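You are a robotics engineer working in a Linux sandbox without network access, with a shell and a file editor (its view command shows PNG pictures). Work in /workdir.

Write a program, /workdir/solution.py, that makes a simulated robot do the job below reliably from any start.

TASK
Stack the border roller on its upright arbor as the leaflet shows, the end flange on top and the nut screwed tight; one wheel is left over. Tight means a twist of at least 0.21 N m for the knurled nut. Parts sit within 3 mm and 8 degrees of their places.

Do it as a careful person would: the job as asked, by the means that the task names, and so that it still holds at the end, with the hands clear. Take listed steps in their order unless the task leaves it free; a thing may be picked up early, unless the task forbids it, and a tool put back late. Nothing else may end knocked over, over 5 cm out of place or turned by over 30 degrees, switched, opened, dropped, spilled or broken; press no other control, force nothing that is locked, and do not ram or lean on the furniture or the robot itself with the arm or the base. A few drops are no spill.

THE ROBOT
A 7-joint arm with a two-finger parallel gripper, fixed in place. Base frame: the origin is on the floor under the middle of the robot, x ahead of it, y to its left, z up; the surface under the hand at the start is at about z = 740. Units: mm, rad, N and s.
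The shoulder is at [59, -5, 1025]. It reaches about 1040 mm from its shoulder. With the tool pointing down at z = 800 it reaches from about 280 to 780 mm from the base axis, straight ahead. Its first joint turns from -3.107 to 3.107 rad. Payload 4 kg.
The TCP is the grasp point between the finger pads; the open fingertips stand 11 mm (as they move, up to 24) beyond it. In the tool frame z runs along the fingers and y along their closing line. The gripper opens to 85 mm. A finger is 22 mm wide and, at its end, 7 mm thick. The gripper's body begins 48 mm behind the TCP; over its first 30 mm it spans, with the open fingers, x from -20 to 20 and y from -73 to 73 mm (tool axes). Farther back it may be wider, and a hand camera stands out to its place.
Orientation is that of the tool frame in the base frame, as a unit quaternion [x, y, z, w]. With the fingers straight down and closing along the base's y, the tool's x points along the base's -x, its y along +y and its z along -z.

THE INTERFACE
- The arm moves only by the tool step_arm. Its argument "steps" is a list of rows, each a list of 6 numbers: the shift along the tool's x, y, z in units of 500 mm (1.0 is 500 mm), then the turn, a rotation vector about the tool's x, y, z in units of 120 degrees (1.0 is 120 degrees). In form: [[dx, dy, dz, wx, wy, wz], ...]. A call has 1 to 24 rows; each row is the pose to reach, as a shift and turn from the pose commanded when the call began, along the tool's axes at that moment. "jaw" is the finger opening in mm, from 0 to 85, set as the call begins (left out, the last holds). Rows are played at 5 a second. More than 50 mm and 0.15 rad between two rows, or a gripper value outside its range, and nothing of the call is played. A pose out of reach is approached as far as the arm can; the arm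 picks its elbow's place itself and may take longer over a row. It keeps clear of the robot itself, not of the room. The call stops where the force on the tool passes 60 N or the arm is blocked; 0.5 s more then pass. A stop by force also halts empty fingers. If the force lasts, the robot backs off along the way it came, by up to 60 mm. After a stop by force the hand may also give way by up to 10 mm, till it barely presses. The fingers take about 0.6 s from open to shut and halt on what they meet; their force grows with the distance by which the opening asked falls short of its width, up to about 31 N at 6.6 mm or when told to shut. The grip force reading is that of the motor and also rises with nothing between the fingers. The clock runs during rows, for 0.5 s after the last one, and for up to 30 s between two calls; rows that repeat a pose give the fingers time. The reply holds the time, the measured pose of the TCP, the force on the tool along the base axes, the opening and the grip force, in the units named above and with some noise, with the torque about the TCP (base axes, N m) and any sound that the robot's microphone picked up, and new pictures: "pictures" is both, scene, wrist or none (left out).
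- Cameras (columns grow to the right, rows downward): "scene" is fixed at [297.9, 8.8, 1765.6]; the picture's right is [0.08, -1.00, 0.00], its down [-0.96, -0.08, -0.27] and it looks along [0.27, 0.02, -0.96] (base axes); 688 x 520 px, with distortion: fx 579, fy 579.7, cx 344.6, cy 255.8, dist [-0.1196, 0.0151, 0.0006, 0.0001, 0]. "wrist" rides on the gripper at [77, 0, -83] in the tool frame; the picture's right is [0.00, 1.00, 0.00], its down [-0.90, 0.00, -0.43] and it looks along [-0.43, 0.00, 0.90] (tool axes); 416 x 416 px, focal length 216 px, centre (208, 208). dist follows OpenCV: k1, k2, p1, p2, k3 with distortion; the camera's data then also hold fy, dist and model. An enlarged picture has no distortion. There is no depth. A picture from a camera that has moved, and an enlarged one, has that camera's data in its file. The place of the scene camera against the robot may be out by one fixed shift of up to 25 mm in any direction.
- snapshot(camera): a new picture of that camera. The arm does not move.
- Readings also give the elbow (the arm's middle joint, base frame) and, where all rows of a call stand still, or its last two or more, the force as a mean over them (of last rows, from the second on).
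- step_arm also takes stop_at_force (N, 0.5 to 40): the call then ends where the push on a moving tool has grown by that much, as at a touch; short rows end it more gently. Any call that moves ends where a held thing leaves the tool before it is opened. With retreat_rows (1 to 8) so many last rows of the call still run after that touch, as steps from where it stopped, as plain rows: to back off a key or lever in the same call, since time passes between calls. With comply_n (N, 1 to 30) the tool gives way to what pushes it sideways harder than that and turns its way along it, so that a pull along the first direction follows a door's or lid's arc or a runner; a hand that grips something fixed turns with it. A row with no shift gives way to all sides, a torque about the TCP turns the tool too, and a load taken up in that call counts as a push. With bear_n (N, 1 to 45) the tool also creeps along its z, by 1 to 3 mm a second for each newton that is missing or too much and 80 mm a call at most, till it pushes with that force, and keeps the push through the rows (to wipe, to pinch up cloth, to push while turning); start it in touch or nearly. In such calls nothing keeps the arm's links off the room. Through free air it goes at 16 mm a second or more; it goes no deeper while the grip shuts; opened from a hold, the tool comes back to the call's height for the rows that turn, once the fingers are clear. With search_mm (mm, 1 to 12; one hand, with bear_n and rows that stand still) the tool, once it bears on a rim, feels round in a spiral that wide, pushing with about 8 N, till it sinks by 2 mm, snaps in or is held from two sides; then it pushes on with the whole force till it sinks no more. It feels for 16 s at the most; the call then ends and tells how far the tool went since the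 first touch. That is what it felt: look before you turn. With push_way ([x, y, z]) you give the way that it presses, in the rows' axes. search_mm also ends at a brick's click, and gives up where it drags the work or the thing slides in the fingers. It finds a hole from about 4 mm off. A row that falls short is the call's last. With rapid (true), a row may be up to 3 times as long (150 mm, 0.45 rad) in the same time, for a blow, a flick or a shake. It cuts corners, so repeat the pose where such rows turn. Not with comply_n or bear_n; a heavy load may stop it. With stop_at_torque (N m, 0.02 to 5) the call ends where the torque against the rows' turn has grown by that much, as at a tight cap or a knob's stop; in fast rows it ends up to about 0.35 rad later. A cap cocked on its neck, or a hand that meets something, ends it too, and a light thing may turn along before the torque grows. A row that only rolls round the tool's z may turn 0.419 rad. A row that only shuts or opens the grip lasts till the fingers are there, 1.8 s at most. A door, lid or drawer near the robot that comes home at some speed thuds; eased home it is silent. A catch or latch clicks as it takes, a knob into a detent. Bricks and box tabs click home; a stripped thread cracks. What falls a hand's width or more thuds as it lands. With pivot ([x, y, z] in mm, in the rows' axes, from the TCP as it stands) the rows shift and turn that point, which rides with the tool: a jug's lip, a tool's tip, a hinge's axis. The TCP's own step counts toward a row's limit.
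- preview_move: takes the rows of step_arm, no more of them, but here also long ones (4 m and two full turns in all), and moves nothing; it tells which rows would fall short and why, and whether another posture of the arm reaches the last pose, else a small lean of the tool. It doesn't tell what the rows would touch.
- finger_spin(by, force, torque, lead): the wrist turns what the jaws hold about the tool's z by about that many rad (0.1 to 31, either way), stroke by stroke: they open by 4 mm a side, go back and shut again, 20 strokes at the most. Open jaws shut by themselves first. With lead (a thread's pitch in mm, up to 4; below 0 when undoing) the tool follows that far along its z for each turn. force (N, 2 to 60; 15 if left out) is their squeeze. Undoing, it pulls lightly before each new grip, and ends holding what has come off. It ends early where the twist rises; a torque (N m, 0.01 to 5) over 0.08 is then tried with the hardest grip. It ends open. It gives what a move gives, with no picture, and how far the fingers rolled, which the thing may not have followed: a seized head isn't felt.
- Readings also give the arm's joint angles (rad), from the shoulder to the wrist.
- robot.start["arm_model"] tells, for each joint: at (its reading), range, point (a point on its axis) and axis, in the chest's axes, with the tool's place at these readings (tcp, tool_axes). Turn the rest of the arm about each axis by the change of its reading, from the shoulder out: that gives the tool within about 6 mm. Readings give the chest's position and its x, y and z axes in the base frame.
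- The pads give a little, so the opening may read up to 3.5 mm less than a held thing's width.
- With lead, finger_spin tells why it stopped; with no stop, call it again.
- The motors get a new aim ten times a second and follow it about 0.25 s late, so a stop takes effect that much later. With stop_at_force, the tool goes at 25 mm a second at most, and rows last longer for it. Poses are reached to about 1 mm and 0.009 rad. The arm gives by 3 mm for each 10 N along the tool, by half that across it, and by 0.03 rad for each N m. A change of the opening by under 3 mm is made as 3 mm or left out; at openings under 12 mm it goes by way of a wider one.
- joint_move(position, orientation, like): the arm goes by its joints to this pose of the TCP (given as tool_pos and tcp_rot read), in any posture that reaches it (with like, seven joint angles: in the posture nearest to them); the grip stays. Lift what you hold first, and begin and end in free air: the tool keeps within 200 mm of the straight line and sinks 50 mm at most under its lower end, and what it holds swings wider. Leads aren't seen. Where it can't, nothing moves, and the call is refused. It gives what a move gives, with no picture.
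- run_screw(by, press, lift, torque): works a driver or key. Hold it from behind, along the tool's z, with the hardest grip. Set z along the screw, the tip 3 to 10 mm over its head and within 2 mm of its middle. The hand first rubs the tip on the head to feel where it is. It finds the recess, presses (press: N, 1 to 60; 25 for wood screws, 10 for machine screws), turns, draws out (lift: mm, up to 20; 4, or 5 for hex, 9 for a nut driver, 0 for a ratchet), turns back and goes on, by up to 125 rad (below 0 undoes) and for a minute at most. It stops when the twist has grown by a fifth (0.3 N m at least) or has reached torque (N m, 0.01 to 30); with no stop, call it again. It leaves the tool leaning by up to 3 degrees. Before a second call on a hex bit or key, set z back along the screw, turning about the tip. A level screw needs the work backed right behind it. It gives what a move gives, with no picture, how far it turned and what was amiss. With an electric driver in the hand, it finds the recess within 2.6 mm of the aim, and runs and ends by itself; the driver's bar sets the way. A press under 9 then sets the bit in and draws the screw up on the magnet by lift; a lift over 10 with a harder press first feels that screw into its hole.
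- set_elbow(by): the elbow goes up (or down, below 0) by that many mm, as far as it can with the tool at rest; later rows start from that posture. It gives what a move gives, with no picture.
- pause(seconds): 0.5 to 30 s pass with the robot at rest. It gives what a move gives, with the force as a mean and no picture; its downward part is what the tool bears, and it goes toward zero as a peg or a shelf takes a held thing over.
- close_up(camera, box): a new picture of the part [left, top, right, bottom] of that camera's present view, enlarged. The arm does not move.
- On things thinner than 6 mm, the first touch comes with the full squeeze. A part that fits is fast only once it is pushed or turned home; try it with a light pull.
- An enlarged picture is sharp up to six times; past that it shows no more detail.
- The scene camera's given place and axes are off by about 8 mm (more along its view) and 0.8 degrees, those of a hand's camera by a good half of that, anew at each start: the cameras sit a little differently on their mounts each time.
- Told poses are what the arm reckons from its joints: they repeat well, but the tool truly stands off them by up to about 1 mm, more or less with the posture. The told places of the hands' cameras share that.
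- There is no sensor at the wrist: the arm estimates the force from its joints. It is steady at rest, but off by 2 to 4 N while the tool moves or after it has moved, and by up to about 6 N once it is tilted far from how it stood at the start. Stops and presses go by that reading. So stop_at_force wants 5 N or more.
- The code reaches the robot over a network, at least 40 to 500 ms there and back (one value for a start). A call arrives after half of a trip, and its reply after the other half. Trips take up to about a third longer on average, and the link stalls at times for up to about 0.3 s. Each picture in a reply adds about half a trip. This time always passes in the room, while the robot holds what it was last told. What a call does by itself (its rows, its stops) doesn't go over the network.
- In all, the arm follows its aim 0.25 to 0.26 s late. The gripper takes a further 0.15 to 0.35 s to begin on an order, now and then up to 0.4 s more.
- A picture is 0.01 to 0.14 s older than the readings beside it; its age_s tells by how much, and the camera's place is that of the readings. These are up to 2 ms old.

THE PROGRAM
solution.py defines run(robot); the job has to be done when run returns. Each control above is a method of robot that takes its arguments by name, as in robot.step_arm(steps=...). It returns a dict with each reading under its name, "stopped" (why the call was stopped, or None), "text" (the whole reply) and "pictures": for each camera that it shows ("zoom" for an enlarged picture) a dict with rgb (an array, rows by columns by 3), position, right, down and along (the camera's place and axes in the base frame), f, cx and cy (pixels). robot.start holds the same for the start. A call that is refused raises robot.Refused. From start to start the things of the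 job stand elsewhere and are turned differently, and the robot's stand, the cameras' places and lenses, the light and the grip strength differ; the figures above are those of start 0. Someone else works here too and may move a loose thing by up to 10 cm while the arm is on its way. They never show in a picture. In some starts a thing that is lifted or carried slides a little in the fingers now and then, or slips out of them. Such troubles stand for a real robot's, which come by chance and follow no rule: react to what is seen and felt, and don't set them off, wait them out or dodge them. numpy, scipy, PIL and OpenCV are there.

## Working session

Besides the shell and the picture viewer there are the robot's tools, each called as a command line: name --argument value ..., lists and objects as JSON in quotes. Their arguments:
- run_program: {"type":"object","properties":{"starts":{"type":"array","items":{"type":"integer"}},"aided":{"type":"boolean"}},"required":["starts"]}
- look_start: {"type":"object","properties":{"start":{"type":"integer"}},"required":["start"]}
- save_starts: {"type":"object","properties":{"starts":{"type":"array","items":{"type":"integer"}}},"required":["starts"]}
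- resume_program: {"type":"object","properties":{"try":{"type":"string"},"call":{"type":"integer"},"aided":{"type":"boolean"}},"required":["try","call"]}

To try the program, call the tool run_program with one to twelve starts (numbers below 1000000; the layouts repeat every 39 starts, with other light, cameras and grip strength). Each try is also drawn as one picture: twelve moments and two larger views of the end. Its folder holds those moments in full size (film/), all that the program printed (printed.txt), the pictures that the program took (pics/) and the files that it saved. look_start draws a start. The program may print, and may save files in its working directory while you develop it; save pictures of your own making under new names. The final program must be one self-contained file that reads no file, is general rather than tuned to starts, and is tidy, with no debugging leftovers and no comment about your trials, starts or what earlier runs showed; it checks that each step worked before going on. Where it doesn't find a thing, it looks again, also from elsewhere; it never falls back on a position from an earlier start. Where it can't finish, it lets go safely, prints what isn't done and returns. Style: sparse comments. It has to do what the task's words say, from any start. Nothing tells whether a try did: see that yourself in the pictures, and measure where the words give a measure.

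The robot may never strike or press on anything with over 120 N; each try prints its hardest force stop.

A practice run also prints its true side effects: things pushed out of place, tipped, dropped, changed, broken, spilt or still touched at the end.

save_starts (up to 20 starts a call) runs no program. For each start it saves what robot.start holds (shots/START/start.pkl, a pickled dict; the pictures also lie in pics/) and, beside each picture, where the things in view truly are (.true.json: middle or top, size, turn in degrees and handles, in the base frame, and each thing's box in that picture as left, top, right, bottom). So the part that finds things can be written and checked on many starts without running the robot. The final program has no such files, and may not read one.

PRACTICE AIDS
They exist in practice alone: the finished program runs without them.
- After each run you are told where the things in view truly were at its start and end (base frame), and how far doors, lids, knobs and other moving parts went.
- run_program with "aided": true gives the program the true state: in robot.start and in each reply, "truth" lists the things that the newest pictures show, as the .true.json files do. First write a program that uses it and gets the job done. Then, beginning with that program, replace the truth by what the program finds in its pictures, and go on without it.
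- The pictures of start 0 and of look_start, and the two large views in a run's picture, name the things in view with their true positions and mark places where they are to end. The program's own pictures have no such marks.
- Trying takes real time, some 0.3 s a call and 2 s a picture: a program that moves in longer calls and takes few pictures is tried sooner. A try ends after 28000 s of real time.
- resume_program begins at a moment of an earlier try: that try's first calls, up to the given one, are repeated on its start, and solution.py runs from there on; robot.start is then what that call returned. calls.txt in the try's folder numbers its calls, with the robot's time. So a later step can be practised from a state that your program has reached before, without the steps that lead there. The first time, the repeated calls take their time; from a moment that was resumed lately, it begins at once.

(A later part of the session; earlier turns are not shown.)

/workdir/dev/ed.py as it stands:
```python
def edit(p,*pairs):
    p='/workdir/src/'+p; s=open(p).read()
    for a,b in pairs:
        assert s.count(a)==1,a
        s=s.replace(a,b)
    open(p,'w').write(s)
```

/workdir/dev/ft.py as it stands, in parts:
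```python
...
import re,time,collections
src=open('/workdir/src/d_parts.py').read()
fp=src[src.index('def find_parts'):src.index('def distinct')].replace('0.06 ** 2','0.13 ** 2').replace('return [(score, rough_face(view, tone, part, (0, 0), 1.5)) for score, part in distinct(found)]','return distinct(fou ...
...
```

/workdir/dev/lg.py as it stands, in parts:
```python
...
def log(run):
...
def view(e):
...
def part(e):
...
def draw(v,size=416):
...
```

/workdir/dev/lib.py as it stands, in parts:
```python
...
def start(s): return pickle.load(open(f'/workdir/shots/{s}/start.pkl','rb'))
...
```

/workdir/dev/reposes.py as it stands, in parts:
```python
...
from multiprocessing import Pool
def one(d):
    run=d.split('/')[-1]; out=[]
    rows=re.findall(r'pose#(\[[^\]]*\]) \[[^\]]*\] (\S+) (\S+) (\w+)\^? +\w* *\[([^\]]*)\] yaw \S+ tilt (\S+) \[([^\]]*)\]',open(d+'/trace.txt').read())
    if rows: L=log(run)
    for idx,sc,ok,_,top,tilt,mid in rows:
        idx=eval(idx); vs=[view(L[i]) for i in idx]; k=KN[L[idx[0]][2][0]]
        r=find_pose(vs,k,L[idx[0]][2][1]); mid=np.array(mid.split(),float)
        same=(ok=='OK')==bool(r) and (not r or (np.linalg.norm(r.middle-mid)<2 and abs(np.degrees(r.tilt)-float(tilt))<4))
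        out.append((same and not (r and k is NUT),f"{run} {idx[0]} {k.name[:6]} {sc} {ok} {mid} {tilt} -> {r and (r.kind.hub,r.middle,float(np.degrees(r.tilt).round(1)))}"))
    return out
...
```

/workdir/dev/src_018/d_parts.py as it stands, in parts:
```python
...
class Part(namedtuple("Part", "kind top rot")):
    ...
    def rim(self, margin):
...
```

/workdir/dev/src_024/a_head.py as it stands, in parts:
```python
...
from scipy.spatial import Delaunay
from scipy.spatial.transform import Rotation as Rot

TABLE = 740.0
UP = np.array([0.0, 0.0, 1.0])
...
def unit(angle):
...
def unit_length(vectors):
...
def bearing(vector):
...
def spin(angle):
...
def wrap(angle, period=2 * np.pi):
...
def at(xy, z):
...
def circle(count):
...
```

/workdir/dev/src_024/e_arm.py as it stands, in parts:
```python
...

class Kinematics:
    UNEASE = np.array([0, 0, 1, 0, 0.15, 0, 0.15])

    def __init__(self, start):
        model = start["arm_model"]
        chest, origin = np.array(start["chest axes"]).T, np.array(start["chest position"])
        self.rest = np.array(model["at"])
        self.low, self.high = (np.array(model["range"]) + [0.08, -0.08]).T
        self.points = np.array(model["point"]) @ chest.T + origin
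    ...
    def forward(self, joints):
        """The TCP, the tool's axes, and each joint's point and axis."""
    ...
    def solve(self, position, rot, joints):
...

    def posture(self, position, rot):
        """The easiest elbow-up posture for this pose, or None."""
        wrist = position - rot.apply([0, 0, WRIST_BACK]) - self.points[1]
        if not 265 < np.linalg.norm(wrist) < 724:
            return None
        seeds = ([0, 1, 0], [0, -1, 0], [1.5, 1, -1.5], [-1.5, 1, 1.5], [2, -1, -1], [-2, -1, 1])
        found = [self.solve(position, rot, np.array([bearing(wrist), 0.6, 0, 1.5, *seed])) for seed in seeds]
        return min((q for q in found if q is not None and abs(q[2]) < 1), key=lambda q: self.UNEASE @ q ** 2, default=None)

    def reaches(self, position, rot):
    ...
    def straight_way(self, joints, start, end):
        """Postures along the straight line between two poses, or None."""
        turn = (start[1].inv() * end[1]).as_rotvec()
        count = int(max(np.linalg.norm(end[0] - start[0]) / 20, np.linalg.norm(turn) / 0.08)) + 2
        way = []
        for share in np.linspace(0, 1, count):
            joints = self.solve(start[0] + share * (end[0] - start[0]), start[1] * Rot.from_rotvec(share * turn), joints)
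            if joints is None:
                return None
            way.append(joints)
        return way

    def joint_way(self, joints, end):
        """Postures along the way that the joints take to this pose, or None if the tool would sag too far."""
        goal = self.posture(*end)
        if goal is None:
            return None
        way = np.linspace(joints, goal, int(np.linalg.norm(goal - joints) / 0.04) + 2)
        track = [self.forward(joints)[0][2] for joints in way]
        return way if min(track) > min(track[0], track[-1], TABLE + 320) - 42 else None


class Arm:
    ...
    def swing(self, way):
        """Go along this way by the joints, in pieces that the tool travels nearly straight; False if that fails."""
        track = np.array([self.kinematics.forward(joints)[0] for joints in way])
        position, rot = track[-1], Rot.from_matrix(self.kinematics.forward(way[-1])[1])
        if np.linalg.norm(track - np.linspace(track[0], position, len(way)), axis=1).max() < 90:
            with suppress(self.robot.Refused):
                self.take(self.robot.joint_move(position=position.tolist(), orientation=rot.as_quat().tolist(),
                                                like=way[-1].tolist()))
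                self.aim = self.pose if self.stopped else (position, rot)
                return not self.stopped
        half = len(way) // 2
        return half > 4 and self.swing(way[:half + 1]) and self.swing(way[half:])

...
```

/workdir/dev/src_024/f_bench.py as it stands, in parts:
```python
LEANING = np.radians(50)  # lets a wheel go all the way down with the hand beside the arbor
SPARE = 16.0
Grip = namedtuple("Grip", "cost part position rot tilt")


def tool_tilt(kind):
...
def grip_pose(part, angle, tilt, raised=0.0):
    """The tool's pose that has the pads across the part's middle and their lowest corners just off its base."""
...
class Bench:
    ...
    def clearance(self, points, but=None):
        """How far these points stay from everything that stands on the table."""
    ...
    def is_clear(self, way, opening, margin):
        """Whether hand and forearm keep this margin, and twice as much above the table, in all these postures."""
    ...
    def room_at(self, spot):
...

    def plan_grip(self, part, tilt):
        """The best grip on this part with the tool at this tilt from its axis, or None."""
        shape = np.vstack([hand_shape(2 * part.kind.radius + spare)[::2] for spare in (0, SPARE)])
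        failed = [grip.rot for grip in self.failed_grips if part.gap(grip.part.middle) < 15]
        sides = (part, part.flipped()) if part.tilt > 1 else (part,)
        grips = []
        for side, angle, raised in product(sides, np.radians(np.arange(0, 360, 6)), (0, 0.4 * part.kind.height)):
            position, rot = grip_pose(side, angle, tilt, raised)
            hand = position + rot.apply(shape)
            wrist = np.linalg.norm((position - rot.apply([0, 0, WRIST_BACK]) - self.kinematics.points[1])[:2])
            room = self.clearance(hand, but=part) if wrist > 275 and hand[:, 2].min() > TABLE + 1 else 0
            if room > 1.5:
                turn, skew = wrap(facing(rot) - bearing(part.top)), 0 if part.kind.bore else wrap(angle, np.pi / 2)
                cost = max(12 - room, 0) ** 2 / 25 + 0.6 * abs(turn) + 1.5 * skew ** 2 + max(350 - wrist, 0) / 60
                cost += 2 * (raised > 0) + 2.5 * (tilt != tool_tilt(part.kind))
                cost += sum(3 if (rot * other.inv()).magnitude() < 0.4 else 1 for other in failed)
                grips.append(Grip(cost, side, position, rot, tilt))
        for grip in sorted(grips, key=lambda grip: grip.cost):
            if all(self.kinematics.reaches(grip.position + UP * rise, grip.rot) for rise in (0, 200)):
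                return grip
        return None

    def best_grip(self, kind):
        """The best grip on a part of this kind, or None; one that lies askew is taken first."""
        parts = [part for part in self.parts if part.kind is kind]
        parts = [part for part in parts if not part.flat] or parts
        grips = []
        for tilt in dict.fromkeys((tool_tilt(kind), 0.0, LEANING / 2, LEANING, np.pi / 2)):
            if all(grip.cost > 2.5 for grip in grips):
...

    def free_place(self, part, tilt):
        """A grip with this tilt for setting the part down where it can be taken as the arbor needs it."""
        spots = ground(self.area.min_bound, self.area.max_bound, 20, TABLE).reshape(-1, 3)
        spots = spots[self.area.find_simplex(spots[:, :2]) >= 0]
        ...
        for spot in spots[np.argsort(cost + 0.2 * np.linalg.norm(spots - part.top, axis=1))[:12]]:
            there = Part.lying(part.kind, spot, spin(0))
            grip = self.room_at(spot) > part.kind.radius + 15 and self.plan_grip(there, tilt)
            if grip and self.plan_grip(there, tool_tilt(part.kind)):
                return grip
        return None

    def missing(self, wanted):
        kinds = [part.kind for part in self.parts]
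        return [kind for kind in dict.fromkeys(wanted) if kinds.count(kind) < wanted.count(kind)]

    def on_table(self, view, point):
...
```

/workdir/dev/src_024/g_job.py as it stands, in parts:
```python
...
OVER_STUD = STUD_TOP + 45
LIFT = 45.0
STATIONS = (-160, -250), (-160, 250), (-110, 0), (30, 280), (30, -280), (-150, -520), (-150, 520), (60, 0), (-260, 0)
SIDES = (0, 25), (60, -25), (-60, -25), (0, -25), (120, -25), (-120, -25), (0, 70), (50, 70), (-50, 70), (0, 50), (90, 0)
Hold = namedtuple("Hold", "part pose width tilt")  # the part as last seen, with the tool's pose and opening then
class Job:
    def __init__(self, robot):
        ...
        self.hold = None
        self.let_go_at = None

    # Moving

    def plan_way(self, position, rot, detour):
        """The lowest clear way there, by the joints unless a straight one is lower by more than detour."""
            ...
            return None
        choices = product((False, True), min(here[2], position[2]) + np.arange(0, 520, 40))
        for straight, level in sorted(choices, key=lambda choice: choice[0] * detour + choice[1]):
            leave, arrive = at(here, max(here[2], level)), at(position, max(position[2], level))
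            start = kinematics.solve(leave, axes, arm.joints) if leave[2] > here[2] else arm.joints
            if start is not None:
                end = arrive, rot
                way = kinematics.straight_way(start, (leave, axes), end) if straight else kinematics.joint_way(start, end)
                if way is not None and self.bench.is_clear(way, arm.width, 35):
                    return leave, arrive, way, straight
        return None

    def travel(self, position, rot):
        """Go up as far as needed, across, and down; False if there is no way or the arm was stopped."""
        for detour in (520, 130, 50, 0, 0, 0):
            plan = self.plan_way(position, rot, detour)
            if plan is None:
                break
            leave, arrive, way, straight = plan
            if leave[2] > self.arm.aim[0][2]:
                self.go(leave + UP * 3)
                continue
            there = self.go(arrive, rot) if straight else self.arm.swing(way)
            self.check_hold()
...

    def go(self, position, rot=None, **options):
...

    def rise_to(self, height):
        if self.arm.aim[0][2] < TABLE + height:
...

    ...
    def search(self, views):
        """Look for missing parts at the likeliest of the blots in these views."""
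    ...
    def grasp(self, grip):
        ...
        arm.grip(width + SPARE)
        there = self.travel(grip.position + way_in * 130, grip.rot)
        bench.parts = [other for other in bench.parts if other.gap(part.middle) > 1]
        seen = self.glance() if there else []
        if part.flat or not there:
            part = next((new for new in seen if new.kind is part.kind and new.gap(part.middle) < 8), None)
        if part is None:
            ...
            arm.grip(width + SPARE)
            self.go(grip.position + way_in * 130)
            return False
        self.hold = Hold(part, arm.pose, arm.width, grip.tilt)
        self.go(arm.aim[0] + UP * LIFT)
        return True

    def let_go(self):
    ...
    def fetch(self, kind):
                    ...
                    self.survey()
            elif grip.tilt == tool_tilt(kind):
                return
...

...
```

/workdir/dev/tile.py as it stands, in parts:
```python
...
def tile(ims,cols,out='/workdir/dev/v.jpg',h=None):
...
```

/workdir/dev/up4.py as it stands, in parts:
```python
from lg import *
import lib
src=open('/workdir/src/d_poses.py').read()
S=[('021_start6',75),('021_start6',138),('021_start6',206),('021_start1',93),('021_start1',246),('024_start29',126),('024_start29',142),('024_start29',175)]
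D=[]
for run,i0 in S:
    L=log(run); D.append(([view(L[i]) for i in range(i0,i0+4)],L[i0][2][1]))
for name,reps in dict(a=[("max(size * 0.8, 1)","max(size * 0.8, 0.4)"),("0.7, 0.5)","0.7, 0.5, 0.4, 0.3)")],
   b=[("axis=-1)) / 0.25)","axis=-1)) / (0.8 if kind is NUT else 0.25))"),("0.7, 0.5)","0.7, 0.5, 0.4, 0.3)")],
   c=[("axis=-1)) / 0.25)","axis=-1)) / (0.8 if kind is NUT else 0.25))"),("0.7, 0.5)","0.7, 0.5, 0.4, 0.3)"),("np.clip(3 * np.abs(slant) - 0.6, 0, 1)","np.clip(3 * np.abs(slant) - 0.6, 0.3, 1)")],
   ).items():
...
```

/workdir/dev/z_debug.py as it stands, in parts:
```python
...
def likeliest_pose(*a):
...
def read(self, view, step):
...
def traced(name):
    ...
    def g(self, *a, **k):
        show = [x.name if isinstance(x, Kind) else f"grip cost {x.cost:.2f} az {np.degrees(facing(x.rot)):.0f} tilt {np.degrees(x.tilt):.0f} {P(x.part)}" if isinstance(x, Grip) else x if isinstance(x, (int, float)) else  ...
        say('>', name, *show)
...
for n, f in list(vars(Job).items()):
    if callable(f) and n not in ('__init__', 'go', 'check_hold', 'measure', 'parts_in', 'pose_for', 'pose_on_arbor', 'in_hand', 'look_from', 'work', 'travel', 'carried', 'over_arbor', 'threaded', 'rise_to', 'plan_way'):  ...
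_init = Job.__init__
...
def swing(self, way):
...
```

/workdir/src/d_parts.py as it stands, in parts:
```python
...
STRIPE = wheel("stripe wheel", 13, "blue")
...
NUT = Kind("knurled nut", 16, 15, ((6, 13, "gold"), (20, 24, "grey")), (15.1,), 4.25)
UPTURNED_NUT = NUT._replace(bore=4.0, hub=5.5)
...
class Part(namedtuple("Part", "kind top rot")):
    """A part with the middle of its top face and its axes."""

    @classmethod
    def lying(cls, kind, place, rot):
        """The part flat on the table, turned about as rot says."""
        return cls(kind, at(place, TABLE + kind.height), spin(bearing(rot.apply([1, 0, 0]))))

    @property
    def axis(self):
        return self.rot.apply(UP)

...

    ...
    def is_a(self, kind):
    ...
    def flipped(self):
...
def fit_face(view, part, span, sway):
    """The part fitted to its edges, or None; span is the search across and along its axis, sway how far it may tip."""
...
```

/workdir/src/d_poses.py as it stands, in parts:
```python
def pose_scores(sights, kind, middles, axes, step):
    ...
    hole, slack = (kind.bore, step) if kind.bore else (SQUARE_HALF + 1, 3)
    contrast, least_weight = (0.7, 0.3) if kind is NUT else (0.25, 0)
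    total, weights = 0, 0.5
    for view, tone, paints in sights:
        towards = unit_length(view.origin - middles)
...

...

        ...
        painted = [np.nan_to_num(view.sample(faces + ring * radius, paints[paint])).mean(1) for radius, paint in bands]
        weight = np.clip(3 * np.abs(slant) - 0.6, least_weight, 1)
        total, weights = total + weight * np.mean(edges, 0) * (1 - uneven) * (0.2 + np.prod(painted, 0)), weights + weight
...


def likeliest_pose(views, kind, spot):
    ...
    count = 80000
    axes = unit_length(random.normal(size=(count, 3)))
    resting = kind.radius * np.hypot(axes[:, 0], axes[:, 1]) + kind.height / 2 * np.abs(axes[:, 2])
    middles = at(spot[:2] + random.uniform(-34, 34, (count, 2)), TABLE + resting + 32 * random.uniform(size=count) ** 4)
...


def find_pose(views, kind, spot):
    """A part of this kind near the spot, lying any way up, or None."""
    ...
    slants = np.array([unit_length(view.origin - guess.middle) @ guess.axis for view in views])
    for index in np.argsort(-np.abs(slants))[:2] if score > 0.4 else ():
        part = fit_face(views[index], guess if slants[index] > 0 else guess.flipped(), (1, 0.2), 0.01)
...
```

```bash
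cd /workdir/dev && cat > t1.py <<'E'
from lg import *
L=log('021_start6'); vs=[view(L[i]) for i in range(80,84)]; sc,g=likeliest_pose(vs,STRIPE,L[80][2][1]); print(sc,g.middle,np.degrees(g.tilt)); ims=[]
for span,sway in (((1,0.2),0.01),((1,1),0.01),((1,0.2),0.03)):
  for v in vs:
    s=unit_length(v.origin-g.middle)@g.axis; h=g if s>0 else g.flipped()
    f=fit_face(v,h,span,sway); print(f"{s:.2f}:{int(bool(f))} {v.debug[0]:.2f} {v.debug[1]:.2f} {v.debug[2]:.2f}",end=' | ')
    if len(ims)<4: ims.append(draw(v))
  print()
tile(ims,4,h=450,out='v.jpg')
E
python t1.py
```

```text
0.6966309329933419 [ 654.76 -169.9   760.23] 89.91793968879979
-0.00:0 0.06 0.18 0.22 | -0.20:0 0.17 0.16 0.44 | -0.07:0 0.25 0.15 0.31 | 0.70:0 0.44 0.44 0.56 | 
-0.00:0 0.06 0.18 0.22 | -0.20:0 0.17 0.15 0.44 | -0.07:0 0.28 0.17 0.31 | 0.70:1 0.50 0.61 0.72 | 
-0.00:0 0.08 0.21 0.22 | -0.20:0 0.17 0.16 0.39 | -0.07:0 0.22 0.17 0.28 | 0.70:0 0.44 0.42 0.56 | 
```

View /workdir/dev/v.jpg

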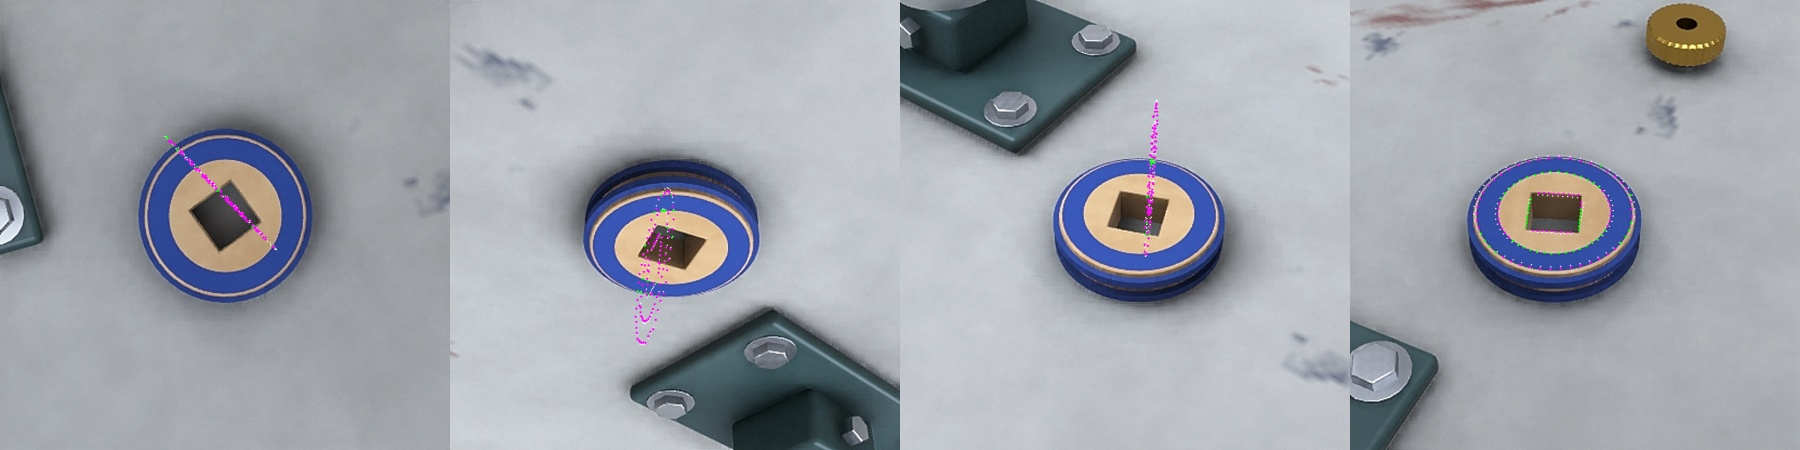

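```bash
cd /workdir/dev && python - <<'E'
from ed import edit
edit('d_poses.py',("""    axes = unit_length(random.normal(size=(count, 3)))
""","""    axes = random.normal(size=(count, 3))
    axes[:count // 10, :2] = 0
    axes = unit_length(axes)
"""))
E
python t1.py
```

```text
0.6684514796304156 [ 653.15 -174.04  745.65] 5.069305622634571
1.00:1 1.00 1.00 1.00 | 0.60:1 0.89 1.00 1.00 | 0.67:1 0.94 1.00 1.00 | 0.74:1 1.00 0.99 1.00 | 
1.00:1 1.00 1.00 1.00 | 0.60:1 0.92 1.00 1.00 | 0.67:1 1.00 1.00 1.00 | 0.74:1 1.00 0.99 1.00 | 
1.00:1 1.00 1.00 1.00 | 0.60:1 0.89 1.00 1.00 | 0.67:1 0.97 1.00 1.00 | 0.74:1 1.00 0.99 1.00 | 
```

```bash
cd /workdir/dev && python - <<'E'
from ed import edit
edit('d_poses.py',("""    contrast, least_weight = (0.7, 0.3) if kind is NUT else (0.25, 0)
    total, weights = 0, 0.5
""","""    contrast = 0.7 if kind is NUT else 0.25
    total = weights = 0
"""),("0.6, least_weight, 1)","0.6, 0.3, 1)"),("score > 0.4","score > 0.33"))
s=open('reposes.py').read()
s=s.replace("r=find_pose(vs,k,L[idx[0]][2][1])","r=find_pose(vs,k,L[idx[0]][2][1])").replace("def one(d):","""import lib
_lp=lib.likeliest_pose; LAST=[]
def lp(*a):
    r=_lp(*a); LAST[:]=r; return r
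lib.likeliest_pose=lp
def one(d):""").replace("-> {r and","-> {LAST[0]:.2f} {r and").replace("out.append((same and not (r and k is NUT),","out.append((same and not (r and LAST[0]<0.45),")
open('reposes.py','w').write(s)
E
(OMP_NUM_THREADS=1 python reposes.py > reposes.txt 2>&1 &) ; grep -n "stack\|LOST\|swing" /workdir/runs/024_start20/trace.txt | head -40; grep -n -B12 -A3 "LOST" /workdir/runs/024_start20/trace.txt | head -40 | cut -c1-200
```

```text
3:  swing to [-1.11  0.36 -0.01  1.27 -0.03  1.25  0.12] 71
7:  swing to [-1.26  0.29  0.05  1.87  1.65 -0.45 -1.37] 74
8:  swing to [-1.17  0.32  0.04  1.58  0.81  0.39 -0.63] 38
10:  swing to [-1.26  0.29  0.05  1.87  1.65 -0.45 -1.37] 37
21:  swing to [-1.07  0.86  0.06  0.72 -0.04  1.56 -1.25] 74
22:  swing to [-1.15  0.58  0.06  1.29  0.78  0.57 -1.3 ] 38
24:  swing to [-1.07  0.86  0.06  0.72 -0.04  1.56 -1.25] 37
27:  swing to [-1.12  0.88 -0.08  0.7   0.06  1.57  1.85] 79
30:  swing to [-1.1   0.87 -0.01  0.7   0.01  1.57  0.3 ] 40
34:  swing to [-0.92  0.51 -0.12  1.78 -1.73 -0.6   1.26] 80
35:  swing to [-1.    0.69 -0.04  1.25 -0.89  0.47  0.8 ] 41
37:  swing to [-0.92  0.51 -0.12  1.78 -1.73 -0.6   1.26] 40
41:  swing to [-1.57  0.77 -0.19  1.29 -0.84  1.12  1.84] 56
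42:  swing to [-1.24  0.64 -0.13  1.54 -1.28  0.29  1.56] 29
44:  swing to [-1.57  0.77 -0.19  1.29 -0.84  1.12  1.84] 28
49:  swing to [-1.71  0.49 -0.64  1.8  -0.47  0.15  0.9 ] 42
57:  swing to [-1.7   0.49 -0.04  1.08 -0.12  1.35  0.55] 46
62:  swing to [-0.65  0.02  0.    1.7   0.01  1.16 -0.04] 38
67:  swing to [-1.24  0.22 -0.02  1.47 -0.08  1.2   0.33] 19
73:> stack stripe wheel
77:  swing to [-1.7   0.59 -0.03  2.1   1.31 -0.64 -0.57] 68
78:  swing to [-1.46  0.41  0.    1.79  0.61  0.27 -0.12] 35
80:  swing to [-1.7   0.59 -0.03  2.1   1.31 -0.64 -0.57] 34
94:  swing to [-1.62  0.48 -0.56  1.9   0.27 -0.04  0.04] 43
95:  swing to [-1.67  0.49 -0.31  1.98  0.87 -0.32 -0.37] 22
97:  swing to [-1.62  0.48 -0.56  1.9   0.27 -0.04  0.04] 22
113:> stack zigzag wheel
118:  swing to [-1.97  0.58 -0.08  2.12  1.1  -0.56 -0.49] 34
133:  swing to [-1.49  0.47 -0.2   1.76 -1.14  0.47  1.62] 74
149:> stack spacer wheel
154:  swing to [-1.7   0.6  -0.24  1.69  0.07  0.01  0.1 ] 50
170:  swing to [-1.24  0.44  0.1   1.84  1.7  -0.49 -1.36] 71
171:  swing to [-1.24  0.51  0.06  1.87  0.62 -0.35 -0.51] 36
173:  swing to [-1.24  0.44  0.1   1.84  1.7  -0.49 -1.36] 36
202:> stack diamond wheel
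207:  swing to [-0.47  0.59 -0.11  2.1  -2.05 -1.09  0.49] 114
208:  swing to [-0.83  0.51  0.04  1.94 -0.12 -0.84 -0.52] 58
210:  swing to [-0.47  0.59 -0.11  2.1  -2.05 -1.09  0.49] 57
225:  swing to [-1.26  0.47  0.11  1.81  1.74 -0.58 -1.32] 113
226:  swing to [-0.9   0.52  0.03  1.87 -0.17 -0.84 -0.29] 57
218-  t=261.1 [ 269.8 -335.9  762.9] w=55.6 F=[-0.6 -0.6 -0.7] q=[-0.4   0.94 -0.01  2.11 -1.85 -0.9   0.13] 
219-  t=262.3 [ 269.6 -336.   808.4] w=55.6 F=[ 0.  -0.6 -2.4] q=[-0.41  0.81 -0.03  2.12 -1.93 -0.95  0.25] 
220-> thread diamond wheel 87.0
221-> bring_near
222-  t=263.8 [ 291.4 -397.1  808.3] w=55.6 F=[-0.2 -0.3 -1.3] q=[-0.51  0.84 -0.01  1.97 -1.91 -0.95  0.41] 
223-  fit#60 OK diamon [ 287.48 -402.66  815.33] yaw -41.6 tilt 0.8 moved [ 0.09  0.65 -0.07] [1.   0.99 1.  ]
224-  t=266.1 [ 291.8 -396.8  931.7] w=55.6 F=[-0.9 -0.6 -2.3] q=[-0.55  0.56 -0.06  1.92 -2.08 -1.11  0.74] 
225-  swing to [-1.26  0.47  0.11  1.81  1.74 -0.58 -1.32] 113
226-  swing to [-0.9   0.52  0.03  1.87 -0.17 -0.84 -0.29] 57
227-  t=272.7 [ 468.7 -608.1 1169.8] w=39.6 F=[-1.6  1.7 -1.3] q=[-0.9   0.52  0.03  1.86 -0.18 -0.84 -0.27] the held thing left the tool; the commanded pose is now the measured one heard=thud
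228-  REFUSED
229-  REFUSED
230:< LOST in thread
231-> free_hand
232-  t=273.6 [ 468.8 -608.  1170.2] w=0.0 F=[-1.6  1.7 -1.2] q=[-0.9   0.52  0.03  1.86 -0.18 -0.84 -0.27] 
233-> let_go
```

```bash
cd /workdir/dev && cat > peaks.py <<'E'
from lib import *
P=[]
def arr(s): return np.array(s.split(),float)
for d in sorted(glob.glob(f'/workdir/runs/{sys.argv[1]}_start*')):
    s=int(d.split('start')[-1]); K=Kinematics(start(s%39)); hold=False; q=None; peak=0; name=''
    for l in open(d+'/trace.txt'):
        if l.startswith('> thread'): hold=True; peak=0; name=l[9:15]; first=True
        if l.startswith(('> line_up','< LOST in thread')) and hold: hold=False; P.append((round(peak-740),s,name))
        if l.startswith('  t='):
            q=arr(re.search(r'q=\[([^\]]*)\]',l).group(1)); 
            if hold: peak=max(peak,K.forward(q)[0][2])
        if l.startswith('  swing to') and hold:
            g=arr(re.search(r'\[([^\]]*)\]',l).group(1)); peak=max(peak,max(K.forward(x)[0][2] for x in np.linspace(q,g,30)))
p=np.array([x[0] for x in P]); print(len(p),np.percentile(p,[10,50,75,90,95,100])); print(sorted(P)[::-1][:25])
E
python peaks.py '02[234]'
```

```text
228 [257.7  264.   286.5  339.3  378.65 434.  ]
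[(434, 25, 'stripe'), (433, 20, 'diamon'), (432, 14, 'diamon'), (427, 14, 'stripe'), (424, 3, 'zigzag'), (397, 28, 'stripe'), (392, 23, 'diamon'), (391, 9, 'diamon'), (390, 10, 'stripe'), (384, 15, 'spacer'), (383, 10, 'end fl'), (379, 13, 'stripe'), (378, 11, 'end fl'), (371, 13, 'zigzag'), (370, 3, 'diamon'), (366, 18, 'zigzag'), (362, 12, 'stripe'), (362, 4, 'diamon'), (353, 12, 'diamon'), (350, 3, 'end fl'), (349, 12, 'end fl'), (347, 28, 'diamon'), (340, 3, 'end fl'), (339, 19, 'stripe'), (336, 16, 'stripe')]
```

```bash
cd /workdir/dev && cat > peaks2.py <<'E'
from lib import *
def arr(s): return np.array(s.split(),float)
n=0
for d in sorted(glob.glob(f'/workdir/runs/{sys.argv[1]}_start*')):
    s=int(d.split('start')[-1]); K=Kinematics(start(s%39)); hold=False; q=None
    for l in open(d+'/trace.txt'):
        if l.startswith('> thread'): hold=True; name=l[9:15]
        if l.startswith(('> line_up','< LOST in thread')): hold=False
        if l.startswith('  t='): q=arr(re.search(r'q=\[([^\]]*)\]',l).group(1))
        if l.startswith('  swing to') and hold:
            hold=False; g=arr(re.search(r'\[([^\]]*)\]',l).group(1))
            pk=lambda g:[round(f(K.forward(x)[0][2] for x in np.linspace(q,g,30))-740) for f in (max,min)]
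            if pk(g)[0]<310: continue
            o=g.copy(); o[[4,6]]=wrap(o[[4,6]]+np.pi); o[5]*=-1
            po=lambda q:(K.forward(q)[0],Rot.from_matrix(K.forward(q)[1]))
            w=K.straight_way(q,po(q),po(g))
            print(s,name,round(po(q)[0][2]-740),q[4:],g[4:],pk(g),o[4:],pk(o),w and w[-1][[2,4,5,6]])
print(K.low,K.high)
E
python peaks2.py '02[234]'; cat reposes.txt
```

```text
10 stripe 390 [ 0.69  1.65 -1.42] [ 0.5  -0.08 -0.16] [390, 240] [-2.64  0.08  2.98] [392, 248] [-0.54  0.58 -0.08 -0.24]
2 diamon 232 [ 2.11 -1.19 -0.87] [ 0.33 -0.11 -0.19] [317, 232] [-2.81  0.11  2.95] [411, 218] [-0.23  0.33 -0.11 -0.19]
3 diamon 342 [-0.6   1.89  1.85] [-1.11  0.47  1.46] [370, 338] [ 2.03 -0.47 -1.68] [423, 254] [-0.06 -1.11  0.47  1.46]
3 zigzag 230 [-2.29 -1.37  0.73] [ 1.15 -0.29 -0.87] [422, 230] [-1.99  0.29  2.27] [258, 189] [-0.11  1.15 -0.29 -0.87]
3 end fl 234 [-2.24 -1.28  0.76] [ 0.03 -0.14 -0.03] [340, 234] [-3.11  0.14  3.11] [259, 157] [-0.02  0.03 -0.14 -0.03]
3 end fl 350 [ 0.71  1.69 -1.62] [-0.03  0.03  0.04] [350, 273] [ 3.11 -0.03 -3.1 ] [559, 298] [-0.07 -0.02  0.03  0.03]
4 diamon 230 [-1.87 -0.88  0.9 ] [ 1.37 -0.29 -1.11] [358, 230] [-1.77  0.29  2.03] [255, 203] [-0.71  0.51 -0.05 -0.14]
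9 diamon 391 [-0.79  1.48  1.8 ] [ 0.45  0.35 -0.58] [391, 294] [-2.69 -0.35  2.56] [530, 375] [ 0.1   0.45  0.35 -0.58]
9 zigzag 314 [0.4  0.42 0.35] [-0.02  0.03  0.05] [314, 255] [ 3.12 -0.03 -3.09] [314, 285] [-0.1  -0.02  0.03  0.05]
12 stripe 112 [-1.58 -0.71  0.98] [ 1.48 -0.4  -1.13] [311, 112] [-1.66  0.4   2.01] [257, 112] [-0.01  1.48 -0.4  -1.13]
12 diamon 193 [-1.87 -0.94  0.7 ] [ 1.55 -0.39 -1.21] [353, 193] [-1.59  0.39  1.93] [259, 176] [-0.87  0.19  0.02  0.3 ]
12 stripe 191 [-1.94 -1.    0.74] [ 1.47 -0.39 -1.13] [362, 191] [-1.67  0.39  2.01] [257, 173] [-0.01  1.47 -0.39 -1.13]
12 stripe 311 [ 0.74  1.2  -1.43] [-1.51 -0.42  1.15] [311, 231] [ 1.63  0.42 -1.99] [329, 260] [ 0.01  1.62  0.41 -1.99]
12 end fl 349 [ 0.74  0.96 -1.32] [ 0.27 -0.08 -0.14] [349, 250] [-2.87  0.08  3.  ] [349, 248] [-0.24  0.25 -0.08 -0.12]
13 stripe 114 [-1.77 -0.93  0.99] [ 1.25 -0.34 -0.95] [336, 114] [-1.89  0.34  2.19] [257, 114] [-0.08  1.25 -0.34 -0.95]
13 zigzag 151 [-2.21 -1.36  0.61] [ 1.   -0.24 -0.76] [366, 151] [-2.14  0.24  2.38] [258, 134] [-0.16  0.99 -0.24 -0.75]
13 stripe 229 [ 2.21 -1.29 -0.75] [-0.77 -0.24  0.58] [378, 229] [ 2.37  0.24 -2.56] [257, 170] [ 0.15 -0.77 -0.24  0.58]
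14 diamon 190 [ 2.21 -1.3  -0.67] [-1.51 -0.49  1.04] [432, 190] [ 1.63  0.49 -2.1 ] [261, 172] [-0.   -1.51 -0.49  1.04]
14 stripe 230 [ 2.09 -1.12 -0.79] [-1.53 -0.53  1.03] [422, 230] [ 1.61  0.53 -2.11] [253, 196] [-0.01 -1.53 -0.53  1.03]
15 diamon 313 [-2.   -0.86  1.29] [-1.74 -0.58  1.24] [313, 255] [ 1.4   0.58 -1.9 ] [380, 219] [-0.1  -1.74 -0.58  1.24]
15 stripe 313 [-2.24 -1.35  0.95] [-1.8  -0.74  1.23] [313, 258] [ 1.34  0.74 -1.91] [416, 210] [-0.12 -1.8  -0.74  1.23]
16 stripe 234 [ 2.   -1.07 -0.87] [-0.5  -0.13  0.33] [334, 234] [ 2.64  0.13 -2.81] [257, 169] [ 0.28 -0.49 -0.13  0.32]
17 stripe 230 [-2.04 -1.09  0.87] [-0.05 -0.12  0.02] [315, 230] [ 3.09  0.12 -3.12] [388, 213] [ 0.03 -0.05 -0.12  0.02]
18 diamon 190 [ 1.98 -1.03 -0.69] [-0.96 -0.25  0.73] [320, 190] [ 2.18  0.25 -2.41] [256, 153] [ 0.15 -0.96 -0.25  0.73]
18 spacer 115 [-1.17 -0.74  0.27] [ 1.91 -0.95 -1.05] [323, 115] [-1.23  0.95  2.09] [261, 86] None
18 zigzag 109 [-2.05 -1.32  0.76] [ 0.96 -0.25 -0.74] [360, 109] [-2.18  0.25  2.4 ] [257, 108] [-0.16  0.96 -0.25 -0.73]
18 end fl 232 [-2.1  -1.16  0.75] [ 0.02 -0.13 -0.02] [319, 232] [-3.12  0.13  3.12] [261, 155] [-0.01  0.02 -0.13 -0.02]
19 stripe 339 [ 0.7   1.79 -1.64] [-1.52 -0.53  1.03] [339, 226] [ 1.62  0.53 -2.11] [372, 256] [ 0.01  1.62  0.52 -2.11]
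20 diamon 195 [-2.08 -1.11  0.74] [ 1.74 -0.58 -1.32] [433, 195] [-1.4   0.58  1.82] [258, 183] [-0.81 -0.48  0.19  1.11]
23 diamon 392 [-0.91  1.67  1.97] [-1.   -0.16  0.76] [392, 249] [ 2.14  0.16 -2.38] [392, 236] [ 0.96 -2.08  0.17  1.74]
23 end fl 314 [-0.84  0.64  1.32] [ 0.03 -0.1  -0.03] [314, 250] [-3.11  0.1   3.11] [363, 257] [-0.03  0.03 -0.1  -0.03]
25 stripe 229 [ 2.24 -1.29 -0.73] [-1.35 -0.4   0.97] [432, 229] [ 1.79  0.4  -2.17] [260, 195] [ 0.04 -1.35 -0.4   0.97]
26 stripe 111 [ 2.06 -1.18 -0.56] [-1.15 -0.34  0.85] [331, 111] [ 1.99  0.34 -2.29] [260, 103] [ 0.09 -1.15 -0.34  0.85]
28 diamon 235 [-2.12 -1.15  0.79] [ 0.61 -0.13 -0.47] [347, 235] [-2.53  0.13  2.67] [261, 172] [-0.29  0.61 -0.13 -0.47]
28 stripe 114 [-1.99 -1.25  0.79] [ 1.45 -0.42 -1.06] [397, 114] [-1.69  0.42  2.08] [258, 114] [-0.02  1.45 -0.42 -1.06]
29 zigzag 108 [ 1.56 -0.57 -1.08] [-1.67 -0.54  1.23] [325, 108] [ 1.47  0.54 -1.91] [256, 108] [ 0.95  0.25  0.12 -0.87]
29 zigzag 150 [-2.15 -1.38  0.68] [ 0.36 -0.08 -0.17] [327, 150] [-2.78  0.08  2.97] [260, 110] [-0.36  0.35 -0.08 -0.16]
[-2.97 -2.12 -2.97  0.11 -2.97 -1.96 -2.97] [2.97 2.12 2.97 2.45 2.97 1.96 2.97]
```

```bash
cd /workdir && cat runs/0*/trace.txt | grep '^  t=' | sed -E 's/.*q=\[[^]]*\] *//; s/[0-9.-]+/N/g; s/ *stops so far=N//; s/heard=.*//' | cut -c1-170 | sort | uniq -c | sort -rn | head -20; cat dev/reposes.txt
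```

```text
   8034 
    346 , the hardest at N N
     77 fingers rolled=N strokes=N
     68 the twist at the wrist rose to the torque asked for fingers rolled=N strokes=N
     60 hardest press of base, trunk or arm so far=N N
     40 stopped in row N: the force on the tool changed by as much as was asked; the commanded pose now lies on the row's line, as far along as the tool got stopped in row N=the 
     32 joints allow a turn about the tool's z of=[N, N]
     20 hardest press of base, trunk or arm so far=N N, the hardest at N N
     12 stopped in row N: the held thing left the tool; the commanded pose is now the measured one stopped in row N=the held thing left the tool; the commanded pose is now the me
     12 mean force=[N, N, N] joints allow a turn about the tool's z of=[N, N]
      9 the held thing left the tool; the commanded pose is now the measured one 
      8 out of reach, approached as far as the arm can=row N (row N: joint N at its end (N is at the shoulder); short by N mm and N rad)
      7 stopped in row N: it sank and bears again, or is held from two sides; the commanded pose is now the measured one the tool went since the first touch=[N, N, N] stopped in 
      6 out of reach, approached as far as the arm can=row N (row N: joint N at its end (N is at the shoulder); short by N mm and N rad), the hardest at N N
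      6 out of reach, approached as far as the arm can=row N (row N: joint N at its end (N is at the shoulder); short by N mm and N rad) hardest press of base, trunk or arm so fa
      4 stopped in row N: the held thing left the tool; the commanded pose is now the measured one 
      4 stopped in row N: the force on the tool passed its limit at N N (the readings are from after the stop); the commanded pose is now the measured one hardest press of base, 
      3 the twist at the wrist rose to the torque asked for, the hardest at N N fingers rolled=N strokes=N
      3 stopped in row N: the force on the tool passed its limit at N N (the readings are from after the stop); the commanded pose is now the measured one, the hardest at N N sto
      3 , the hardest at N N fingers rolled=N strokes=N
```

```bash
cd /workdir && grep -c "out of reach" runs/0*/trace.txt | grep -v ':0'; grep -B4 -m2 "out of reach" runs/02[2-4]*/trace.txt | cut -c1-330 | head -30; grep -l "hardest press of base" runs/0*/trace.txt; grep -m1 -h "hardest press of base" runs/0*/trace.txt | cut -c1-400
```

```text
runs/020_start1/trace.txt:10
runs/020_start5/trace.txt:7
runs/020_start6/trace.txt:4
runs/020_start1/trace.txt
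  t=627.6 [623.1 238.  887.9] w=85.0 F=[-7.7  1.3  4.6] q=[-0.01  0.95  0.13  1.66  1.59 -1.27 -0.53] stopped in row 3: the arm was blocked; the commanded pose is now the measured one the wrist leant on something, up to 62 N= hardest press of base, trunk or arm so far=61 N stops so far=1 stopped in row 3=the arm was blocked; the commanded pose is now the measured one
```

```bash
cd /workdir/dev && cat reposes.txt; python - <<'E'
from ed import edit
edit('e_arm.py',
("""    def posture(self, position, rot):""","""    def unease(self, joints):
        return self.UNEASE @ joints ** 2

    def track(self, way):
        return np.array([self.forward(joints)[0] for joints in way])

    def posture(self, position, rot):"""),
("key=lambda q: self.UNEASE @ q ** 2, default","key=self.unease, default"),
("""        way = []
        for share in np.linspace(0, 1, count):
            joints = self.solve(start[0] + share * (end[0] - start[0]), start[1] * Rot.from_rotvec(share * turn), joints)
            if joints is None:
                return None
            way.append(joints)
        return way
""","""        way = [joints]
        for share in np.linspace(0, 1, count)[1:]:
            joints = self.solve(start[0] + share * (end[0] - start[0]), start[1] * Rot.from_rotvec(share * turn), joints)
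            if joints is None:
                return None
            way.extend(between(way[-1], joints)[1:])
        return way
"""),
("""        way = np.linspace(joints, goal, int(np.linalg.norm(goal - joints) / 0.04) + 2)
        track = [self.forward(joints)[0][2] for joints in way]
        return way if min(track) > min(track[0], track[-1], TABLE + 320) - 42 else None
""","""        way = between(joints, goal)
        heights = self.track(way)[:, 2]
        return way if heights.min() > min(heights[0], heights[-1], TABLE + 320) - 42 else None
"""),
("""class Kinematics:""","""def between(start, end):
    return np.linspace(start, end, int(np.linalg.norm(end - start) / 0.04) + 2)


class Kinematics:"""),
("""        \"\"\"Go along this way by the joints, in pieces that the tool travels nearly straight; False if that fails.\"\"\"
        track = np.array([self.kinematics.forward(joints)[0] for joints in way])
        position, rot = track[-1], Rot.from_matrix(self.kinematics.forward(way[-1])[1])
        if np.linalg.norm(track - np.linspace(track[0], position, len(way)), axis=1).max() < 90:
""","""        \"\"\"Go along this way by the joints, in as many pieces as it takes to keep to it; False if that fails.\"\"\"
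        track, direct = self.kinematics.track(way), self.kinematics.track(np.linspace(way[0], way[-1], len(way)))
        position, rot = track[-1], Rot.from_matrix(self.kinematics.forward(way[-1])[1])
        bulge = np.linalg.norm(direct - np.linspace(track[0], position, len(way)), axis=1).max()
        if bulge < 90 and cdist(direct, track).min(1).max() < 15:
"""),
("return half > 4 and","return half > 1 and"))
edit('a_head.py',("from scipy.spatial.transform","from scipy.spatial.distance import cdist\nfrom scipy.spatial.transform"))
edit('f_bench.py',
("""SPARE = 16.0
Grip = namedtuple("Grip", "cost part position rot tilt")
""","""SPARE, LIFT = 16.0, 45.0
Grip = namedtuple("Grip", "cost part position rot tilt side_entry", defaults=[None])
"""),
("""        sides = (part, part.flipped()) if part.tilt > 1 else (part,)
        grips = []
        for side, angle, raised in product(sides, np.radians(np.arange(0, 360, 6)), (0, 0.4 * part.kind.height)):
            position, rot = grip_pose(side, angle, tilt, raised)
""","""        but = next((other for other in self.parts if np.allclose(other.middle, part.middle)), None)
        grips = []
        for angle, raised in product(np.radians(np.arange(0, 360, 6)), (0, 0.4 * part.kind.height)):
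            position, rot = grip_pose(part, angle, tilt, raised)
"""),
("self.clearance(hand, but=part)","self.clearance(hand, but)"),
("cost += 2 * (raised > 0) + 2.5 * (tilt != tool_tilt(part.kind))","cost += 2 * (raised > 0) + 2.5 * (tilt != tool_tilt(part.kind)) + 8 * (part.kind is UPTURNED_NUT)"),
("""                grips.append(Grip(cost, side, position, rot, tilt))
        for grip in sorted(grips, key=lambda grip: grip.cost):
            if all(self.kinematics.reaches(grip.position + UP * rise, grip.rot) for rise in (0, 200)):
                return grip
        return None
""","""                grips.append(Grip(cost, part, position, rot, tilt))
        grips.sort(key=lambda grip: grip.cost)
        for grip in grips:
            if self.reaches(grip, np.outer([0, 200], UP)):
                return grip
        for grip in grips:
            for entry in SIDE_ENTRIES if self.reaches(grip, np.outer([0, LIFT], UP)) else ():
                way = grip.position + np.linspace(UP * 40, entry, 12)[:, None] + grip.rot.apply(shape)
                if self.clearance(way.reshape(-1, 3), but) > 4 and self.reaches(grip, entry + np.outer([0, 160], UP)):
                    return grip._replace(cost=grip.cost + 4, side_entry=grip.position + entry)
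        return None
"""),
("""    def plan_grip(self""","""    def reaches(self, grip, shifts):
        return all(self.kinematics.reaches(grip.position + shift, grip.rot) for shift in shifts)

    def plan_grip(self"""),
("""SPARE, LIFT = 16.0, 45.0
""","""SPARE, LIFT = 16.0, 45.0
SIDE_ENTRIES = np.vstack([at(circle(16) * distance, 60) for distance in (80, 140, 200, 260)])
"""),
("""        parts = [part for part in self.parts if part.kind is kind]
        parts = [part for part in parts if not part.flat] or parts
""","""        parts = [part for part in self.parts if part.is_a(kind)]
        parts = [part for part in parts if not part.flat] or parts
        parts += [part.flipped() for part in parts if part.tilt > 1]
"""),
("(tool_tilt(kind), 0.0, LEANING / 2, LEANING, np.pi / 2)","(tool_tilt(kind), 0.0, LEANING / 4, LEANING / 2, LEANING, np.pi / 2)"),
("""        \"\"\"A grip with this tilt for setting the part down where it can be taken as the arbor needs it.\"\"\"
""","""        \"\"\"A grip with this tilt for setting the part down where it can be taken better; the nut turns over by its rim.\"\"\"
"""),
("""            there = Part.lying(part.kind, spot, spin(0))
            grip = self.room_at(spot) > part.kind.radius + 15 and self.plan_grip(there, tilt)
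            if grip and self.plan_grip(there, tool_tilt(part.kind)):
                return grip
""","""            there = Part.lying(part.kind, spot, spin(0))
            again = there, tool_tilt(part.kind)
            if part.kind is UPTURNED_NUT and tilt == LEANING:
                there = Part.on_rim(part.kind, spot, bearing(spot) + np.pi / 2)
                again = there.flipped(), LEANING
            grip = self.room_at(spot) > part.kind.radius + 15 and self.plan_grip(there, tilt)
            if grip and grip.side_entry is None and self.plan_grip(*again):
                return grip
"""),
("""        kinds = [part.kind for part in self.parts]
        return [kind for kind in dict.fromkeys(wanted) if kinds.count(kind) < wanted.count(kind)]
""","""        return [kind for kind in dict.fromkeys(wanted) if sum(part.is_a(kind) for part in self.parts) < wanted.count(kind)]
"""))
edit('d_parts.py',
("""    @property
    def axis(self):""","""    @classmethod
    def on_rim(cls, kind, place, azimuth):
        """The part standing on the table, its top facing towards azimuth."""
        top = at(place, TABLE + kind.radius) + unit(azimuth) * kind.height / 2
        return cls(kind, top, spin(azimuth) * Rot.from_euler("y", np.pi / 2))

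    @property
    def axis(self):"""))
edit('g_job.py',
("LIFT = 45.0\n",""),
("""        self.let_go_at = None

""","""        self.let_go_at = self.way_out = None

"""),
("""        choices = product((False, True), min(here[2], position[2]) + np.arange(0, 520, 40))
        for straight, level in sorted(choices, key=lambda choice: choice[0] * detour + choice[1]):
            leave, arrive = at(here, max(here[2], level)), at(position, max(position[2], level))
            start = kinematics.solve(leave, axes, arm.joints) if leave[2] > here[2] else arm.joints
            if start is not None:
                end = arrive, rot
                way = kinematics.straight_way(start, (leave, axes), end) if straight else kinematics.joint_way(start, end)
                if way is not None and self.bench.is_clear(way, arm.width, 35):
                    return leave, arrive, way, straight
        return None
""","""        choices = product((False, True), min(here[2], position[2]) + np.arange(0, 520, 40))
        best, least = None, np.inf
        for cost, straight, level in sorted((straight * detour + level, straight, level) for straight, level in choices):
            if cost >= least:
                break
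            leave, arrive = at(here, max(here[2], level)), at(position, max(position[2], level))
            start = kinematics.solve(leave, axes, arm.joints) if leave[2] > here[2] else arm.joints
            if start is None:
                continue
            end = arrive, rot
            way = kinematics.straight_way(start, (leave, axes), end) if straight else kinematics.joint_way(start, end)
            if way is not None and self.hold:  # what may slip is carried low
                cost += 3 * max(kinematics.track(way)[:, 2].max() - max(leave[2], arrive[2]), 0)
                cost += 100 * straight * max(kinematics.unease(way[-1]) - kinematics.unease(goal), 0)
            if way is not None and cost < least and self.bench.is_clear(way, arm.width, 35):
                best, least = (leave, arrive, way), cost
        return best
"""),
("""        for detour in (520, 130, 50, 0, 0, 0):
            plan = self.plan_way(position, rot, detour)
            if plan is None:
                break
            leave, arrive, way, straight = plan
""","""        self.back_out()
        for detour in (60, 50, 30, 0, 0, 0) if self.hold else (520, 130, 50, 0, 0, 0):
            plan = self.plan_way(position, rot, detour)
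            if plan is None:
                break
            leave, arrive, way = plan
"""),
("there = self.go(arrive, rot) if straight else self.arm.swing(way)","there = self.arm.swing(way)"),
("""    def rise_to(self""","""    def back_out(self):
        \"\"\"Leave a spot that can't be left upwards.\"\"\"
        if self.way_out is not None:
            self.go(self.way_out, stride=25)
            self.way_out = None

    def rise_to(self"""),
("""        there = self.travel(grip.position + way_in * 130, grip.rot)
""","""        from_above = grip.side_entry is None
        entry = grip.position + way_in * 130 if from_above else grip.side_entry
        there = self.travel(entry, grip.rot)
"""),
("""        if part.flat or not there:
""","""        if part.flat and from_above or not there:
"""),
("""            self.go(grip.position + way_in * 130)
            return False
        self.hold = Hold(part, arm.pose, arm.width, grip.tilt)
        self.go(arm.aim[0] + UP * LIFT)
        return True
""","""            if arm.aim[0][2] < grip.position[2] + 25:
                self.go(grip.position + way_in * 40)
            self.go(entry)
            return False
        self.hold, self.way_out = Hold(part, arm.pose, arm.width, grip.tilt), grip.side_entry
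        self.go(arm.aim[0] + UP * LIFT)
        self.back_out()
        return True
"""),
("elif grip.tilt == tool_tilt(kind):","elif grip.part.kind is kind and grip.tilt == tool_tilt(kind):"))
s=open('z_debug.py').read().replace("'rise_to', 'plan_way')","'rise_to', 'plan_way', 'back_out')").replace("""{P(x.part)}" if""","""{P(x.part)} {x.side_entry}" if""")
open('z_debug.py','w').write(s)
E
cd .. && ./build.sh dev/z_debug.py && python -c "import solution"
```

```text
1443 solution.py  File "<stdin>", line 121
    def axis(self):""","""    @classmethod
                       ^^^^^^^^^^^^^^^^^^^
SyntaxError: invalid syntax. Perhaps you forgot a comma?
```

```bash
ls -t /tmp/bash_jobs.*/ | head -3; d=$(ls -td /tmp/bash_jobs.*/* | sed -n 2p); ls $d; grep -l "on_rim" /tmp/bash_jobs.*/*/* 2>/dev/null | head; cat /workdir/dev/reposes.txt
```

```text
c2e4514c3dad
build.sh
dev
pics
runs
shots
solution.py
src
start0
trace.txt
```

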